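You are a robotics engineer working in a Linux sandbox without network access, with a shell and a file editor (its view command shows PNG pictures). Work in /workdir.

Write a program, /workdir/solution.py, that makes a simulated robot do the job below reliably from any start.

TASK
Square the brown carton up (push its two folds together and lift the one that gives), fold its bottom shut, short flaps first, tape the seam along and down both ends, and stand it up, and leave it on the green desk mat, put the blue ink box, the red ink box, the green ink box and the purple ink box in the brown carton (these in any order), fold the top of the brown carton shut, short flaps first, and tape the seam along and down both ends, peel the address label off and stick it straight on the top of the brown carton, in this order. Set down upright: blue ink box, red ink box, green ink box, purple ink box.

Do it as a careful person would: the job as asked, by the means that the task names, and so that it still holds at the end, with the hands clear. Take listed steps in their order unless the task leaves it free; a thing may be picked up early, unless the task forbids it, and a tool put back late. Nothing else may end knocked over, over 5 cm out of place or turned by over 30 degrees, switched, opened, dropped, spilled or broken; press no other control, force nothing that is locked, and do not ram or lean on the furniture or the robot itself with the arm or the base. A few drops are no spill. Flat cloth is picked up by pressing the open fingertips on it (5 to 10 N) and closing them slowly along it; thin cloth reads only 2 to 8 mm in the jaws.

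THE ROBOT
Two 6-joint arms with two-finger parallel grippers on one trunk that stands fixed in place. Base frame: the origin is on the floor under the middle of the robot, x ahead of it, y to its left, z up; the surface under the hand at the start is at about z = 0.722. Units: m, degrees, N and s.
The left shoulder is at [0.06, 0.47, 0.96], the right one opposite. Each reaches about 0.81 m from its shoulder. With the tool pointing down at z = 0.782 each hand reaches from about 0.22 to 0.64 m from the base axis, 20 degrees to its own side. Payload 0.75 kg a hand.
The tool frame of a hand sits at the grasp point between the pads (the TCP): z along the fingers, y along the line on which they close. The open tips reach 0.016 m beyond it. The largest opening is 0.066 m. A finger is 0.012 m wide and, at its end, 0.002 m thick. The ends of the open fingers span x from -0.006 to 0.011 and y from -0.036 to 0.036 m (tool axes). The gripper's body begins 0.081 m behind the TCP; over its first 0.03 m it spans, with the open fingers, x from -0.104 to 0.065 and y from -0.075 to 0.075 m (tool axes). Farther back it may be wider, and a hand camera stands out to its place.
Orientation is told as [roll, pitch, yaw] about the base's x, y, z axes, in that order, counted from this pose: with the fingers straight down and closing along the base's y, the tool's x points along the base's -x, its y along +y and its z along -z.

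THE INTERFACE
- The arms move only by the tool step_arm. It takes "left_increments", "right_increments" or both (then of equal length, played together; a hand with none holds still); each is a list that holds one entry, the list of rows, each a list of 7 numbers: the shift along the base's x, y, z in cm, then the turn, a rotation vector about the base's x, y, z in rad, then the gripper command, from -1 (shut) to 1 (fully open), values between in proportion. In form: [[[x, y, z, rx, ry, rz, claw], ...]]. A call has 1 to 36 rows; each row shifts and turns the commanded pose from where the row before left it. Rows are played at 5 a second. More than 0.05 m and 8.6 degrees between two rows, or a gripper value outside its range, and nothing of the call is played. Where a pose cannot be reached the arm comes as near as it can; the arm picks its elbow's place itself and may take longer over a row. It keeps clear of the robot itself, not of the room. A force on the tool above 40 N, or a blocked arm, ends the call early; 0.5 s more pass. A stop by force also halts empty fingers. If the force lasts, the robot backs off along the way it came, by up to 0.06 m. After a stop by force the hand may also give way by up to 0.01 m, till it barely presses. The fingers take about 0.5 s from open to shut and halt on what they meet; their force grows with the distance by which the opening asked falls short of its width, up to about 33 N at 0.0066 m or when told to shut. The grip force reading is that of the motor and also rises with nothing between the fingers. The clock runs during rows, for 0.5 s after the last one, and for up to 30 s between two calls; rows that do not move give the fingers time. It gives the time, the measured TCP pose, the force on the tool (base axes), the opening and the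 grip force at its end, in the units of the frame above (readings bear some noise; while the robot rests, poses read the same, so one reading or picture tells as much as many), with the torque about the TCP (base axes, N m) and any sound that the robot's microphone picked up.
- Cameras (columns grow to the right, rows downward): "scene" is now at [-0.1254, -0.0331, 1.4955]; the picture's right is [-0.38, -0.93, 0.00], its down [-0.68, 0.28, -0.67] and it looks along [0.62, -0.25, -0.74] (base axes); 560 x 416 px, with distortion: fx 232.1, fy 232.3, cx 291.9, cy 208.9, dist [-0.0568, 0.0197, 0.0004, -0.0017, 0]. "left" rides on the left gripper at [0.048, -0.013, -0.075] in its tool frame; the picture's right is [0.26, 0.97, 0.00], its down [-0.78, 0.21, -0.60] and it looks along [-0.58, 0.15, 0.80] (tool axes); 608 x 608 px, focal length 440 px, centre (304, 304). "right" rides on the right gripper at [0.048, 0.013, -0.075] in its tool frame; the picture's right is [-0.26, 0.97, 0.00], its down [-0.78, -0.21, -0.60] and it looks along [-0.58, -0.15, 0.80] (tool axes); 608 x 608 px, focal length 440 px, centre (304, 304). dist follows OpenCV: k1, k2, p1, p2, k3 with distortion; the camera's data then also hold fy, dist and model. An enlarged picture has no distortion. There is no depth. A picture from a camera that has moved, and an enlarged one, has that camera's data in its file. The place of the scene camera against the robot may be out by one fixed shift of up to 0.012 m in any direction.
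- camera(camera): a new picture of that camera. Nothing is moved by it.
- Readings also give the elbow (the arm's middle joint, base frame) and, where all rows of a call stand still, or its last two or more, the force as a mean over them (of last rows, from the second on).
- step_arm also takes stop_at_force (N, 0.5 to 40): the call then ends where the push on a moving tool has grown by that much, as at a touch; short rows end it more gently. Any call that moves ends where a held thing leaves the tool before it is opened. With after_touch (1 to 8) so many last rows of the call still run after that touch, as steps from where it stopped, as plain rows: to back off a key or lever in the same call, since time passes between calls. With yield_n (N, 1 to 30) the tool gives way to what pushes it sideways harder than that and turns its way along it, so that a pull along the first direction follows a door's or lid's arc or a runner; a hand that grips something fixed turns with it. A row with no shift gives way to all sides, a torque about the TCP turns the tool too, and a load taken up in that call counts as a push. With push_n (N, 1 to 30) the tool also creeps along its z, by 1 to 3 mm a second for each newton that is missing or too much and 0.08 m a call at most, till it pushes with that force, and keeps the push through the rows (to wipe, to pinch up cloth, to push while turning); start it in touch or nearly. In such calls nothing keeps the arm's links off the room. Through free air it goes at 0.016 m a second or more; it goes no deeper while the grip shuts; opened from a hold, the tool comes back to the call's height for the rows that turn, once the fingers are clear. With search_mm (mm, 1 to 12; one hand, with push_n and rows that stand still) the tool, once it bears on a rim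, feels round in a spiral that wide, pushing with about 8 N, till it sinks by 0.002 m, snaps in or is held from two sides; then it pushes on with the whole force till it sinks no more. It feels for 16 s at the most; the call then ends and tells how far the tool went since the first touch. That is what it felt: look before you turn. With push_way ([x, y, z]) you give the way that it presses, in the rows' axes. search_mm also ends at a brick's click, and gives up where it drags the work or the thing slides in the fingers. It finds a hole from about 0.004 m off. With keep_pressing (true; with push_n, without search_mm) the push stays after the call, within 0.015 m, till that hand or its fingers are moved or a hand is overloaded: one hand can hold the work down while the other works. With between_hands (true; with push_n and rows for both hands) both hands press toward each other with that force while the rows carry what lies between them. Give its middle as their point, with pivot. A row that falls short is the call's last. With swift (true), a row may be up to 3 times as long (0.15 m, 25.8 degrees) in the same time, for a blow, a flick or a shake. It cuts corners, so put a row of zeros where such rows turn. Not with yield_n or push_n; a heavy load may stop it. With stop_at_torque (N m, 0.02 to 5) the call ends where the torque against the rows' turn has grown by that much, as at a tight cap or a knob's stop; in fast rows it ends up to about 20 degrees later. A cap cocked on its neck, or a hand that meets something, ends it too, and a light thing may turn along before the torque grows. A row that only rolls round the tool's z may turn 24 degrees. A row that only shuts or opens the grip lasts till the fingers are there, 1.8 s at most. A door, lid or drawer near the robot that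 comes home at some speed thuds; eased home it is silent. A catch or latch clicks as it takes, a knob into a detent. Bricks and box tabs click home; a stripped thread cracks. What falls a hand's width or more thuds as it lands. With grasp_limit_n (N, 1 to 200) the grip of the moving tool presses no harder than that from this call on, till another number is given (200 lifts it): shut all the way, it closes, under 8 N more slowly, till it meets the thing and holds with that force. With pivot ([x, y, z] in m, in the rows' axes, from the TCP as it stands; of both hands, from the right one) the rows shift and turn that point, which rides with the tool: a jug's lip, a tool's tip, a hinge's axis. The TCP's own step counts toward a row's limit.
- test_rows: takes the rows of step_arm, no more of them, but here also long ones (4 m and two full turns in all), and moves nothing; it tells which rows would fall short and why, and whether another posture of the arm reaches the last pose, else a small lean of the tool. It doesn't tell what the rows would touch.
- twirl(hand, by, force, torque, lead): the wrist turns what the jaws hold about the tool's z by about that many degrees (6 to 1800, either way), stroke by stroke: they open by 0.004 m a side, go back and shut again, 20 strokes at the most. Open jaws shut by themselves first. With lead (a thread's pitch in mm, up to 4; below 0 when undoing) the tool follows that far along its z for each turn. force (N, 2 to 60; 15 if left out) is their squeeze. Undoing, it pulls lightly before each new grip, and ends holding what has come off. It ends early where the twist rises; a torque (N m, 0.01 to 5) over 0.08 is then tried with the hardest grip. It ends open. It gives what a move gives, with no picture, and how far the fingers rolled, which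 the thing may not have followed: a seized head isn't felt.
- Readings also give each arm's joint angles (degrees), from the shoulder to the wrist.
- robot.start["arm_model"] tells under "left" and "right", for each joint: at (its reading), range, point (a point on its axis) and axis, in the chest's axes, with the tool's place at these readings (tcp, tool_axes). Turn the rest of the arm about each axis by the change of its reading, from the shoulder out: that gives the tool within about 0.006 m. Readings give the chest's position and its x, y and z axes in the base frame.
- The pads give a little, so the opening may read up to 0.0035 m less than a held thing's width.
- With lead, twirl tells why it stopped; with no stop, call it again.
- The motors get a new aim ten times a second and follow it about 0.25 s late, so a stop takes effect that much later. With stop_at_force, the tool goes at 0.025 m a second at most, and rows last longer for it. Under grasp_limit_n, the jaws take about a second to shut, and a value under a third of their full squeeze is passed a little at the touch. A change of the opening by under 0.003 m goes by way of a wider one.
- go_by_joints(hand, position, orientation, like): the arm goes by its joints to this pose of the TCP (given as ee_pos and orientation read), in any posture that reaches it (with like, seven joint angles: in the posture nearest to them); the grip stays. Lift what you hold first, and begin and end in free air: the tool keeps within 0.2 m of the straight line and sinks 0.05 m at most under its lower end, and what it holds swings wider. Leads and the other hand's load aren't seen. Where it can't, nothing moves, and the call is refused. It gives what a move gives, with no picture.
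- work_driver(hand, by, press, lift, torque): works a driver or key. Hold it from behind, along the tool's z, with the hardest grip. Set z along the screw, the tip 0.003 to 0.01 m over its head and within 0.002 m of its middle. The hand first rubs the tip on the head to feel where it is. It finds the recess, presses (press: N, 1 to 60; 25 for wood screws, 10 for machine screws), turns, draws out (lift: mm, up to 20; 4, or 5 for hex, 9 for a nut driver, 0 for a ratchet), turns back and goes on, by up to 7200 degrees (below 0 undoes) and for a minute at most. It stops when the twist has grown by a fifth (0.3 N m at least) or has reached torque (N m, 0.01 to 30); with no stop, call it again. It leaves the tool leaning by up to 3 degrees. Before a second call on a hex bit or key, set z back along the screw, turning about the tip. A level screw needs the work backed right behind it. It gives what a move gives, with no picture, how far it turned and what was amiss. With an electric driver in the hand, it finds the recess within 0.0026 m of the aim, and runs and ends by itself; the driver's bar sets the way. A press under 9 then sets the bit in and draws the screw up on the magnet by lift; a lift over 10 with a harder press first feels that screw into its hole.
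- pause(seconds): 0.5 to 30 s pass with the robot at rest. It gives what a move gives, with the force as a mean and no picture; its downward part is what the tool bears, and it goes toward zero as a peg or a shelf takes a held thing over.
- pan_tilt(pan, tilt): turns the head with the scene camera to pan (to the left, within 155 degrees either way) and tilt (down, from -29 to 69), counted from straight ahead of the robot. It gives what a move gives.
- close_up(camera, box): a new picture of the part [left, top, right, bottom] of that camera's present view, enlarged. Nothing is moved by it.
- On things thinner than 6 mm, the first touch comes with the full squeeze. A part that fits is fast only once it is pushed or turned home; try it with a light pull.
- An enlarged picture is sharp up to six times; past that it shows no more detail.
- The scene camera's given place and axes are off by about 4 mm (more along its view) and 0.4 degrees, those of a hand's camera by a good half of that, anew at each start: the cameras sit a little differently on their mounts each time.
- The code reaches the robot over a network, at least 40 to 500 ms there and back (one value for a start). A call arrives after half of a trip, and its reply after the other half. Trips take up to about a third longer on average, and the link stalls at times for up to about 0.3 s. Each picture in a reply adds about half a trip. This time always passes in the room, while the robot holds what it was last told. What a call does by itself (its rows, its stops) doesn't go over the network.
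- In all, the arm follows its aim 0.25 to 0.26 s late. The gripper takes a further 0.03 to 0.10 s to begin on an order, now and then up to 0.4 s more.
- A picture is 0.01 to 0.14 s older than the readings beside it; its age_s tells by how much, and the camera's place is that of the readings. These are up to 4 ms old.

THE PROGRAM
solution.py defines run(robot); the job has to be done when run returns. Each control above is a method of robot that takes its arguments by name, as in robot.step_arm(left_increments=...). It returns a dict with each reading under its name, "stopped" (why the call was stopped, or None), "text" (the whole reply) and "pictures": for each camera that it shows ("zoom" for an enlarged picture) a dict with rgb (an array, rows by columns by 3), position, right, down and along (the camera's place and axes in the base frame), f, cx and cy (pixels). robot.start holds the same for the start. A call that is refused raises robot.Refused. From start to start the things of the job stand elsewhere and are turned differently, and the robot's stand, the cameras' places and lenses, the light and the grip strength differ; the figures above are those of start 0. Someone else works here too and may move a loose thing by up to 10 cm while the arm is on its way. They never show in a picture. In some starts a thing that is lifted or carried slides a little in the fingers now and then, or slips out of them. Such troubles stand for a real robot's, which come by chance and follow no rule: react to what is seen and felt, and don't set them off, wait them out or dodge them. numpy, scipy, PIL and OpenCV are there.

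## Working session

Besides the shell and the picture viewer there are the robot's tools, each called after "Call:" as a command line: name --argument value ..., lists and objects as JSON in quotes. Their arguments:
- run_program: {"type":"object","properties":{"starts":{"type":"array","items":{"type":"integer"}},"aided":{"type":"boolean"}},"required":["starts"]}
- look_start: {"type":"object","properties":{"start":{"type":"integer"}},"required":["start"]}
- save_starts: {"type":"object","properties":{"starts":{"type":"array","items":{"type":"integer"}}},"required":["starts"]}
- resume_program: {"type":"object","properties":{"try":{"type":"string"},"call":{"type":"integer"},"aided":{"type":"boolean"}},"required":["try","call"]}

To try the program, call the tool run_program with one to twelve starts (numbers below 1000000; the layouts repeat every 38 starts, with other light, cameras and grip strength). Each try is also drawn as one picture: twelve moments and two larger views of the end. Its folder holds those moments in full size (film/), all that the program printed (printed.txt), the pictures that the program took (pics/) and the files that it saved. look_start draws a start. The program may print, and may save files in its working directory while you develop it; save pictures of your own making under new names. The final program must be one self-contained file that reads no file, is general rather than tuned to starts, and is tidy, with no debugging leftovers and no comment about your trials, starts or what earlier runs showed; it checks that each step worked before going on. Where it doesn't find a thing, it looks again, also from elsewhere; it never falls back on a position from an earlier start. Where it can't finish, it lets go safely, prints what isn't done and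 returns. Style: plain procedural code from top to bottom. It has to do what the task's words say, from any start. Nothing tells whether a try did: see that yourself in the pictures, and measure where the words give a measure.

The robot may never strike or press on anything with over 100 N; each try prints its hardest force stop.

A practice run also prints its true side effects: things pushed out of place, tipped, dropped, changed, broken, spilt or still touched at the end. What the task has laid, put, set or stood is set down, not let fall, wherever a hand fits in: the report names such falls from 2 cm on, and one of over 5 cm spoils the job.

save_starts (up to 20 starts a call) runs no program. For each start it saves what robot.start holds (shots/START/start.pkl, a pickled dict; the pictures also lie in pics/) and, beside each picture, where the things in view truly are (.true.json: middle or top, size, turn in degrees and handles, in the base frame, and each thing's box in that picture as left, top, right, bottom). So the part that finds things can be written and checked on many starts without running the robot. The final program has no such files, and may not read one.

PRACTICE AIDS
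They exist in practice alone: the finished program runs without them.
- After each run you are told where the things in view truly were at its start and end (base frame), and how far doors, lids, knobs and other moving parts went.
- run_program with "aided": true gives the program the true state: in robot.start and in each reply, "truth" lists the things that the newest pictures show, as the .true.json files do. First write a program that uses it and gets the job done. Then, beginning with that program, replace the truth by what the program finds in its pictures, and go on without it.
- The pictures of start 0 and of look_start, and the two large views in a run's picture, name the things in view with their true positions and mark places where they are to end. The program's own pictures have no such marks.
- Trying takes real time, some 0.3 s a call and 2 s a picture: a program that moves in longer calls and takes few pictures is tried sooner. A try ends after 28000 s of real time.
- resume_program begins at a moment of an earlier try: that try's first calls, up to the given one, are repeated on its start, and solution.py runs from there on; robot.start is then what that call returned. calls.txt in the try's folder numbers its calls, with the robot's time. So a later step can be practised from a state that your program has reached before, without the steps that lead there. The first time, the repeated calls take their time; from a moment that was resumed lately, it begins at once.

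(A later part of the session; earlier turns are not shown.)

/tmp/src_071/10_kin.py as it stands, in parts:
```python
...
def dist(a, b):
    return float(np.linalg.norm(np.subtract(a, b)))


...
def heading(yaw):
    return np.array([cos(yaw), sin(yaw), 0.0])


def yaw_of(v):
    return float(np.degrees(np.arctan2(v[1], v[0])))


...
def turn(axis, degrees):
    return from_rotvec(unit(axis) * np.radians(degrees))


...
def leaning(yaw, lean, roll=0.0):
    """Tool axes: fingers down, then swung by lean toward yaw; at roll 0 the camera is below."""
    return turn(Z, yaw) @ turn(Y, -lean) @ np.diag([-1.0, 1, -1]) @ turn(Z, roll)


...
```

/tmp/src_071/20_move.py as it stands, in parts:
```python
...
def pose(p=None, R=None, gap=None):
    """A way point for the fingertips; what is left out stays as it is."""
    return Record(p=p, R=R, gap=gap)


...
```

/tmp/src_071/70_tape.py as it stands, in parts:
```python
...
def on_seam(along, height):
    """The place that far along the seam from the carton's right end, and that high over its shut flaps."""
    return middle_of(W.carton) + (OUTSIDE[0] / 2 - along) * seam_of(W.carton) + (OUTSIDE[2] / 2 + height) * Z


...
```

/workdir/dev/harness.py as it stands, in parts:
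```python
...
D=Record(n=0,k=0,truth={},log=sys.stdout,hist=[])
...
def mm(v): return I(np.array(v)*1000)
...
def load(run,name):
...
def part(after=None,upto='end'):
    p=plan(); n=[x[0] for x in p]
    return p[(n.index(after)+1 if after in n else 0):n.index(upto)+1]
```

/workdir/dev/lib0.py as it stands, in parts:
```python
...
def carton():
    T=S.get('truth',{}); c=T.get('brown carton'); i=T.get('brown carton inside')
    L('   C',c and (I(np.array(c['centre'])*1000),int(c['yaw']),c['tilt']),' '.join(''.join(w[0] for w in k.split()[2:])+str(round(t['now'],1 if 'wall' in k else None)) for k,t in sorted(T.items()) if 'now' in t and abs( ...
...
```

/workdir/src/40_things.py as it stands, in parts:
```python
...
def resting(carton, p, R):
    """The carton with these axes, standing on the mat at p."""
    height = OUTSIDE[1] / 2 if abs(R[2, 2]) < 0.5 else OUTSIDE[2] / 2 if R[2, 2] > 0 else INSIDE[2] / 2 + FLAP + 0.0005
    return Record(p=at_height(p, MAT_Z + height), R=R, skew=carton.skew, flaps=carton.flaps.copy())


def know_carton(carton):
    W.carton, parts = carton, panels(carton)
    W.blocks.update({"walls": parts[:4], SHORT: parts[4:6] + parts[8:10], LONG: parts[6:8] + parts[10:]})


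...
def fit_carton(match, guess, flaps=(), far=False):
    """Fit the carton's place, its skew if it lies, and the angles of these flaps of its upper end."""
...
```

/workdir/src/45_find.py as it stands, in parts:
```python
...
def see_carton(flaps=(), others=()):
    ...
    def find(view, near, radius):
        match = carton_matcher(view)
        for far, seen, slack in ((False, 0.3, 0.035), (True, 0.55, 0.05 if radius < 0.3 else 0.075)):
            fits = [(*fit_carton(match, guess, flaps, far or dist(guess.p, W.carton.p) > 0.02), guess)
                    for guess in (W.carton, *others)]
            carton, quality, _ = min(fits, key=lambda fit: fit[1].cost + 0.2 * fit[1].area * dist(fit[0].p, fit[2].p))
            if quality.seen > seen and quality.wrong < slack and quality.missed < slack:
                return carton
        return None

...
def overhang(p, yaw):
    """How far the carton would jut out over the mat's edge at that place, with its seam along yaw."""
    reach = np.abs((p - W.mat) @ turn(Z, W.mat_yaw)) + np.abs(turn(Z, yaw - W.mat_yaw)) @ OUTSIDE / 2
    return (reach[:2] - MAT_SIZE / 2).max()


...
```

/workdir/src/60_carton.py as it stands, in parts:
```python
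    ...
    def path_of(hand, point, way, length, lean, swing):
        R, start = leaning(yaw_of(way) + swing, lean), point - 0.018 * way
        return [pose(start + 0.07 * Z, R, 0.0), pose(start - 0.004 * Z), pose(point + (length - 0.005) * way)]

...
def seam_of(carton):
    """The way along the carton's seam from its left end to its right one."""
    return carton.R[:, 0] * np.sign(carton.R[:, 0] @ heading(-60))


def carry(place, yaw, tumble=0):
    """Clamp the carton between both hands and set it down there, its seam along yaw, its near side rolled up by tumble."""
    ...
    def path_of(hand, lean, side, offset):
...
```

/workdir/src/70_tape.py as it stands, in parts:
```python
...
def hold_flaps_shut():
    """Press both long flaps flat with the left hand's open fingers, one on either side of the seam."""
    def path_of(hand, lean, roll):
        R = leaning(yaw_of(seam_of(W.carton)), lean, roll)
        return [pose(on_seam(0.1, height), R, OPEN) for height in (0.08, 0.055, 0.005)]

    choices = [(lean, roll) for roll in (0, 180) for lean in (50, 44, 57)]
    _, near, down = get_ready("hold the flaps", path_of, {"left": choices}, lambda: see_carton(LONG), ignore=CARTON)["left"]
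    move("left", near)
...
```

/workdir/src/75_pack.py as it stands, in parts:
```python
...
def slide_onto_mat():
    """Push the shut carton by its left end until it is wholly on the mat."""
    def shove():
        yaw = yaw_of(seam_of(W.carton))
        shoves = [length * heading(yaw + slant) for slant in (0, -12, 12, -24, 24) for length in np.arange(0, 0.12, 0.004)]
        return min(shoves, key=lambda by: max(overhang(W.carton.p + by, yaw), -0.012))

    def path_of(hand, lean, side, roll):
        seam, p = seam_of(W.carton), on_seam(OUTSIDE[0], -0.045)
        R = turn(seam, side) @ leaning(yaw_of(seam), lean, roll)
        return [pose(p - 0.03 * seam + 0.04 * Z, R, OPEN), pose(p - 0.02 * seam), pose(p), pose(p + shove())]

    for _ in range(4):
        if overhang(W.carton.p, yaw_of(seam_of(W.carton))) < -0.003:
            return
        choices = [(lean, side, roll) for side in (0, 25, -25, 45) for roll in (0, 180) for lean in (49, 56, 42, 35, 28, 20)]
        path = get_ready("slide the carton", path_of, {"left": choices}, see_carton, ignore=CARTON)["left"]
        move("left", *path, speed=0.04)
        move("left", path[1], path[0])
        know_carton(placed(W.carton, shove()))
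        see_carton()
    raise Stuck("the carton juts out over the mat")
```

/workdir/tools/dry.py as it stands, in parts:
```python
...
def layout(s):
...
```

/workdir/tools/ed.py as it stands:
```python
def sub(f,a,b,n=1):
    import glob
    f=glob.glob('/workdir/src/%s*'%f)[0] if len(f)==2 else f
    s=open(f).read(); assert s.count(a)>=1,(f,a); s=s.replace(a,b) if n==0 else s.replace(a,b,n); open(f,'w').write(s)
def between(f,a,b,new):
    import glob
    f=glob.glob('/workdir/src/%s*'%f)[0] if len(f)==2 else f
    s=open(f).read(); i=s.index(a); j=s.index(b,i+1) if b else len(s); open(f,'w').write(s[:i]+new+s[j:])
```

```bash
cd /workdir && PYTHONPATH=tools python3 - <<'E'
from ed import *
sub('45','''            fits = [(*fit_carton(match, guess, flaps, far), guess) for guess in (W.carton, *others)]
''','''            fits = [(*fit_carton(match, guess, flaps, far or dist(guess.p, W.carton.p) > 0.02), guess)
                    for guess in (W.carton, *others)]
''')
E
cat tools/dry.py; cat tools/dryall.sh; cat dev/full.py; cat src/80_label.py
```

```text
"dry run of the whole plan on ideal arms without vision: dry.py layouts.. [-v]"
import sys,os,glob,pickle,json,io,time,traceback
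sys.path.insert(0,'/workdir/dev'); os.makedirs('/tmp/dry',exist_ok=True); os.chdir('/tmp/dry')
import harness as H, numpy as np
from harness import *
V='-v' in sys.argv
class Fake:
    class Refused(Exception): pass
    t=0
    def __getattr__(s,name):
        def f(**kw):
            r=dict(W.reading); r['stopped']=None; r.pop('heard',None); D.n+=1
            s.t+=.3+kw.get('seconds',.5)+max([len(v[0])/5 for k,v in kw.items() if 'increments' in k]+[0])
            for h in HANDS:
                q=W.arm[h].q
                if name=='go_by_joints' and kw['hand']==h: q=np.delete(kw['like'],2)*JOINT_SIGN[h]
                r[h+'_joint angles']=np.insert(q*JOINT_SIGN[h],2,0); r[h+'_finger_gap']=W.arm[h].gap
            r['clock']=round(s.t+time.process_time()-s.c0)
            return r
        return f
GUN={0:(-8,-328,6),1:(67,-322,27),2:(11,-295,9),4:(2,-303,12),6:(21,-310,14),8:(65,-326,8),11:(46,-313,4),12:(44,-322,12),14:(44,-318,23),19:(46,-309,20),21:(61,-315,16),25:(32,-310,16),26:(57,-334,8),29:(55,-329,18),34:(48,-299,19)}
def layout(s):
    T={}
    for f in glob.glob(f'/workdir/shots/{s}/pics/*.true.json'):
        t=json.load(open(f)); T.update({x['name']:x for x in (t if isinstance(t,list) else t['things'])})
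    load('057_start8','survey'); W.robot=Fake(); W.robot.c0=time.process_time(); D.n=0
    m=np.array(T['green desk mat']['top']); d=m-W.mat; W.mat,W.mat_yaw=m,0; W.blocks['sheet'][0].centre+=d
    W.desk_front,W.desk_left=m[0]-.19,m[1]+.406
    if 'brown carton' not in T:
        i=T['brown carton inside']; T['brown carton']=dict(centre=np.array(i['top'])+.05*heading(i['yaw']+90),yaw=i['yaw'])
    th=lambda k,o=0:Record(p=np.array(T[k]['centre']),R=turn(Z,T[k]['yaw']+o))
    def search(what,*a):
        if 'flat' in what: c=th('brown carton'); return resting(Record(skew=2.,flaps=np.zeros((2,4))),c.p,c.R@turn(X,-90))
        if 'gun' in what and W.gun: return W.gun
        if 'gun' in what: return th('red tape gun') if 'red tape gun' in T else (lambda g:Record(p=m+[g[0]/1000,g[1]/1000,.027],R=turn(Z,g[2])))(GUN.get(s,rng.uniform([-10,-334,3],[70,-295,27])))
        if 'label' in what: return th('address label',90) if 'address label' in T else Record(p=m+[.11,.3,.073],R=np.eye(3))
        n=what.split()[1]
        if n in W.inks: return W.inks[n]
        if n+' ink box' in T: return th(n+' ink box')
        return Record(p=max(free_places(.04),key=lambda p:min(dist(p,t['centre']) for k,t in T.items() if 'ink' in k)*(p[1]>m[1]+.25)),R=np.eye(3))
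    H.search=search; H.find_desk_edges=lambda v:(W.desk_front,W.desk_left); W.blocks['unknown']=[]
    for n in INKS: del W.blocks[n]
    H.survey()
rng=np.random.default_rng(0); last=[None]; NP=[0]
def see_carton(flaps=(),others=(),**k):
    who=sys._getframe(1).f_code.co_name; c=W.carton
    if who=='push_flat_carton':
        if last[0] is None: last[0]=sys._getframe(1).f_locals['way'].choice; return
        point,way,length=last[0][:3]; last[0]=None; NP[0]+=1
        centre=c.p+.07*c.R[:,0]; point=at_height(point-centre,0); spin=0
        for _ in range(round(length/.015)):
            lever=turn(Z,spin)@point; t=.015*np.cross(lever,way)[2]/(.13**2+lever@lever); centre,spin=centre+.015*way-t*np.cross(Z,lever),spin+np.degrees(t)
        R=turn(Z,spin+NOISE*rng.normal()*length*40)@c.R; c=resting(c,centre-.07*R[:,0]+NOISE*rng.normal(size=3)*length*.07,R); L('pushed',mm(c.p),round(yaw_of(R[:,0])))
    if others and c.skew==2:
        r=dist(right_fold(2)[:2],SHOULDER['right'][:2]); NP.append(round(r*1000))
        if r>.46: raise Stuck('soft r%.3f %s %d'%(r,mm(c.p),yaw_of(c.R[:,0])))
        c.skew=88.
    if who in('carry','release_flaps','drag_carton','square_up'):
        c=placed(c,NOISE*rng.normal(size=3)*[.004,.004,1.5])
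        if flaps: c.flaps[upper_end(c),list(flaps)]+=NOISE*(rng.normal(size=len(flaps))*2+4*np.sign(flap_angles(flaps)))
    know_carton(c)
ARG=dict(a.split('=') for a in sys.argv if '=' in a); NOISE=float(ARG.get('noise',1)); SEED=int(ARG.get('seed',0)); SHOVE=float(ARG.get('shove',0))
H.see_carton=see_carton; H.holds_ink=H.holds_gun=H.shows_tape=lambda *a:True; H.look=H.hand_look=lambda *a:None; H.label_over_carton=lambda p,s,share:None if share==.4 else 0.; H.sight_roller=lambda:None
H._wrap('choose',H._chosen); D.tries=1
for s in ([int(a) for a in sys.argv[1:] if a.isdigit()] or range(38)) if __name__=='__main__' else ():
    D.log=sys.stdout if V else io.StringIO(); rng=np.random.default_rng(s+100*SEED); layout(s); out=[]; NP[:]=[0]
    for _ in range(99*(SHOVE>0)):
        c=placed(W.carton,rng.uniform(-1,1,3)*[SHOVE,SHOVE,100*SHOVE])
        if gap_to_blocks(footprint(c),obstacles('desk',*CARTON))>.005 and c.p[0]>W.desk_front+.1: know_carton(c); break
    for name,f in H.part(None,ARG.get('upto','end')):
        try: t0=W.reading['clock'] if out else 0; f(); wait(.5); out.append(f"{name}{W.reading['clock']-t0}"); L('==',name)
        except Stuck as e:
            out=[f"FAIL {name} {e}",*[f'{t.name}:{t.lineno}' for t in traceback.extract_tb(e.__traceback__)[1:] if t.name not in('g','<lambda>')]]
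            if not V: out+=['\n']+[l[:260] for l in D.log.getvalue().split('\n')[-3:] if 'why' in l]
            break
    print(s,W.reading['clock'],*((mm(W.spot[:2]),'ov',round(1000*overhang(W.spot,TAPING_YAW))) if 'spot' in ARG else ()),*(NP if 'upto' in ARG else ()),*(out if V or 'FAIL' in out[0] or len(sys.argv)==2 else ()),flush=True)
cd /workdir; (python3 tools/dry.py $(seq 0 2 37) $@ > /tmp/d0.txt 2>&1 & python3 tools/dry.py $(seq 1 2 37) $@ > /tmp/d1.txt 2>&1; wait); sort -n /tmp/d0.txt /tmp/d1.txt | grep -v 'FAIL\|why' | grep . | tr '\n' ';'; echo; grep -h -A1 FAIL /tmp/d0.txt /tmp/d1.txt | grep 'FAIL\|why' | cut -c1-200 | head -24; date
exec(open('/workdir/dev/harness.py').read())
def run(robot):
    P=begin(robot); D.tags={'tape','label','flaps'}; D.tries=4
    steps(('cal',lambda:wake_up(P)),('survey',survey),*part())
# ---------------------------------------------------------------- the label

LABEL_GRIP = 0.032  # The fingertips hold the label this far from its middle.


def peel_label():
    """Pinch the end of the label that juts out from its feeder, and draw it off."""
    def path_of(hand, lean, roll, swing):
        inward = W.label.R[:, 0]
        R, p = leaning(yaw_of(inward) + swing, lean, roll), W.label.p - LABEL_GRIP * inward + 0.003 * Z
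        return [pose(p - 0.03 * inward + 0.06 * Z, R, 0.03), pose(p - 0.025 * inward, R), pose(p),
                pose(p - 0.025 * inward + 0.006 * Z, gap=0.0), pose(p - 0.035 * inward + 0.1 * Z)]

    choices = [(lean, roll, 0) for lean in (72, 66, 60) for roll in (90, -90)]
    _, near, there, *off = get_ready("peel the label", path_of, {"left": choices}, lambda: see_label(W.label.p), ["label"])["left"]
    move("left", near)
    settle("left")
    move("left", there, speed=0.03)
    debug("label")
    move("left", pose(gap=0.015), pose(gap=0.005), pose(gap=0.0), rest=4)
    debug("label")
    move("left", *off, speed=0.03)
    debug("label")
    balls = np.array(grid((-0.015, 0.015), (0,), (0.01, 0.035, 0.06), 0.02))
    W.arm["left"].load = Record(name="label", mass=0.0, centre=np.zeros(3), balls=balls, contact=np.zeros(3))


def on_label(along, across, height):
    """The place that far from the middle of where the label belongs: toward the right end, sideways and up."""
    return on_seam(OUTSIDE[0] / 2 - along, height) + (0.02 + across) * W.carton.R[:, 1]


def label_over_carton(p, slope, share):
    """By how many degrees the label is askew, if the head sees that share of it before the carton's top; else None."""
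    view, yaw = look(p, 0.12), yaw_of(seam_of(W.carton))
    paper = solid(view, (view.kind == WHITE) & (view.light > 0.55), p, 0.016)
    top = draw(view, [on_seam(OUTSIDE[0] / 2, 0) + rectangle(INSIDE - 0.008) @ W.carton.R.T], paper.shape) > 0
    match = shape_matcher(view, paper & top, of_kind(view, CARD, TAPE), 1.0)
    label, quality = fit_thing(match, label_faces, [Record(p=p, R=turn(Z, yaw) @ turn(Y, slope))], 0.006)
    debug("label", f"{mm(label.p - p)} y{wrap(yaw_of(label.R[:, 0]) - yaw):.1f} q {quality.seen:.2f} {quality.wrong:.2f}")
    return wrap(yaw_of(label.R[:, 0]) - yaw) if quality.seen > share and quality.wrong < 0.1 else None


def lay_label():
    """Lay the label on the carton, free end first; the left hand still holds the other end."""
    def path_of(hand, lean):
        R, length = leaning(yaw_of(seam_of(W.carton)), lean, roll), LABEL[0] / 2 + LABEL_GRIP
        arc = [on_label(LABEL[0] / 2 - length * cos(slope), 0, length * sin(slope) + 0.004) for slope in (40, 27, 14, 0)]
        return [pose(p, R, 0.0) for p in (arc[0] + 0.025 * Z, *arc)]

    def askew(share):
        return label_over_carton(path[1].p + LABEL_GRIP * (cos(34) * seam_of(W.carton) - sin(34) * Z), 34, share)

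    roll = 90 * np.sign(W.arm["left"].R[2, 1] * leaning(0, 90, 90)[2, 1])
    path = get_ready("lay the label", path_of, {"left": [(62,), (66,), (57,), (70,)]}, see_carton, CARTON)["left"]
    move("left", *path[:2], speed=0.05)
    settle("left")
    debug("label")
    if askew(0.1) is None:
        W.arm["left"].load = None
        raise Stuck("the address label is not in the fingers")
    off = askew(0.45) or 0.0
    spin = turn(Z, -off * (abs(off) > 3))
    move("left", *(pose(aim.p, spin @ aim.R) for aim in path[1:]), speed=0.025, rest=1)
    debug("label")
    W.arm["left"].push = -0.5 * Z


def press_label(places):
    """Press on these places of the label with the right fingertips."""
    for place in places:
        move("right", pose(on_label(*place, 0.014)), speed=0.05)
        bear_on("right", pose(on_label(*place, 0.002)), -14 * Z)
        relax("right")
        move("right", pose(on_label(*place, 0.014)), speed=0.05)


def stick_label():
    def path_of(hand, swing, lean, roll):
        R = leaning(yaw_of(seam_of(W.carton)) + swing, lean, roll)
        return [pose(on_label(0.034, 0, height), R, 0.0) for height in (0.06, 0.012, 0.003)]

    if label_over_carton(on_label(0, 0, 0), 0, 0.4) is None:
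        if not W.arm["left"].load:
            peel_label()
        lay_label()
    get_ready("press the label", path_of, {"right": list(product((130, 110, 90), (25, 35), (0, 180)))}, lambda: None, CARTON)
    settle("right")
    press_label([(0.034, 0), (0.017, 0)])
    move("right", pose(on_label(0, 0, 0.014)), speed=0.05)
    bear_on("right", pose(on_label(0, 0, 0.002)), -14 * Z)
    debug("label")
    if W.arm["left"].load:  # The right hand holds the label down while the left fingers come off its glue.
        relax("left")
        W.arm["left"].load, p = None, W.arm["left"].p + 0.004 * Z
        move("left", pose(p, gap=0.01), rest=2)
        move("left", pose(p - 0.04 * seam_of(W.carton)), speed=0.02)
        debug("label")
        ease_off("left")
        park("left")
    relax("right")
    move("right", pose(on_label(0, 0, 0.014)), speed=0.05)
    press_label([(-0.017, 0), (-0.034, 0), *((along * way, 0.018 * way) for way in (1, -1) for along in (-0.034, 0, 0.034))])
    ease_off("right")
    park("right")
    debug("label")
    if label_over_carton(on_label(0, 0, 0), 0, 0.85) is None:
        raise Stuck("the address label does not lie on the carton")
```

```bash
cd /workdir && cat > tools/drift.py <<'E'
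"dry: tape/label/slide with the folded carton off its spot"
import sys; sys.path.insert(0,'/workdir/tools')
import dry; from dry import *
for s in [int(a) for a in sys.argv[1:] if a.isdigit()]:
  res=[]
  for al,ac,dy in ((-30,-13,7),(-45,0,0),(-20,15,-8),(-15,-30,12),(10,0,-13),(20,-15,13),(-25,25,5)):
    D.log=io.StringIO(); W.gun=None
    load('057_start8','survey'); _l=H.load
    dry.load=lambda *a:(_l(*a),setattr(W,'gun',None))
    layout(s)
    for n in INKS: W.packed.append(n); W.blocks[n]=[]
    p=W.spot+al/1000*heading(TAPING_YAW)+ac/1000*heading(TAPING_YAW+90)
    know_carton(resting(Record(skew=90.,flaps=np.array([[90]*4,[88,45,88,45.]])),p,turn(Z,TAPING_YAW+dy)))
    r='ok'
    for name,f in H.part('long2'):
        try: f()
        except Stuck as e: r=f'{name}:{e}'; break
    res.append(f"({al},{ac},{dy},r{1000*dist(p[:2],SHOULDER['right'][:2]):.0f}){r}")
  print(s,mm(W.spot[:2]),mm(W.mat[:2]),*[r for r in res if not r.endswith('ok')],flush=True)
E
(timeout 560 python3 tools/drift.py 8 29 11 21 0 2 >/tmp/a.txt 2>&1 & timeout 560 python3 tools/drift.py 25 18 19 3 5 12 > /tmp/b.txt 2>&1; wait); cat /tmp/a.txt /tmp/b.txt | cut -c1-420
```

```text
8 382 -122 370 -190 (-25,25,5,r496)slide:the carton juts out over the mat
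29 425 -150 470 -240 (20,-15,13,r477)tape2:there is no room to hold the flaps
11 450 -133 520 -240 (20,-15,13,r507)tape2:there is no room to hold the flaps
21 400 -166 420 -240 (-15,-30,12,r423)tape2:there is no room to hold the flaps (20,-15,13,r447)tape2:there is no room to hold the flaps
0 410 -122 420 -190
2 458 -120 470 -140 (20,-15,13,r521)tape2:there is no room to hold the flaps
25 462 -127 520 -90 (20,-15,13,r520)tape2:there is no room to hold the flaps
18 458 -122 470 -90 (20,-15,13,r520)tape2:there is no room to hold the flaps
19 425 -150 470 -240 (20,-15,13,r477)tape2:there is no room to hold the flaps
3 410 -122 420 -190
5 410 -120 420 -140
12 410 -122 420 -90
```

```bash
cd /workdir && PYTHONPATH=tools python3 - <<'E'
from ed import *
sub('70','''    def path_of(hand, lean, roll):
        R = leaning(yaw_of(seam_of(W.carton)), lean, roll)
        return [pose(on_seam(0.1, height), R, OPEN) for height in (0.08, 0.055, 0.005)]

    choices = [(lean, roll) for roll in (0, 180) for lean in (50, 44, 57)]
''','''    def path_of(hand, swing, lean, roll):
        R = leaning(yaw_of(seam_of(W.carton)) - swing, lean, roll)
        return [pose(on_seam(0.1, height), R, OPEN) for height in (0.08, 0.055, 0.005)]

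    choices = [(swing, lean, roll) for roll in (0, 180) for swing in (0, 12, 22) for lean in (50, 44, 57)]
''')
sub('75','''            return
        choices = [(lean, side, roll)''','''            return
        if overhang(W.carton.p + shove(), yaw_of(seam_of(W.carton))) > -0.005:
            carry(W.spot, TAPING_YAW)
            continue
        choices = [(lean, side, roll)''')
E
(timeout 560 python3 tools/drift.py 8 29 11 >/tmp/a.txt 2>&1 & timeout 560 python3 tools/drift.py 25 21 2 > /tmp/b.txt 2>&1; wait); cat /tmp/a.txt /tmp/b.txt | cut -c1-420; (python3 tools/dry.py 0 25 4 >/tmp/a.txt 2>&1 & python3 tools/dry.py 1 6 7 > /tmp/b.txt 2>&1; wait);  cat /tmp/a.txt /tmp/b.txt | cut -c1-300; cp dev/full.py solution.py
```

```text
8 382 -122 370 -190
29 425 -150 470 -240
11 450 -133 520 -240
25 462 -127 520 -90
21 400 -166 420 -240
2 458 -120 470 -140
0 1636
25 1700
4 1792
1 1576
6 1499
7 1567
```

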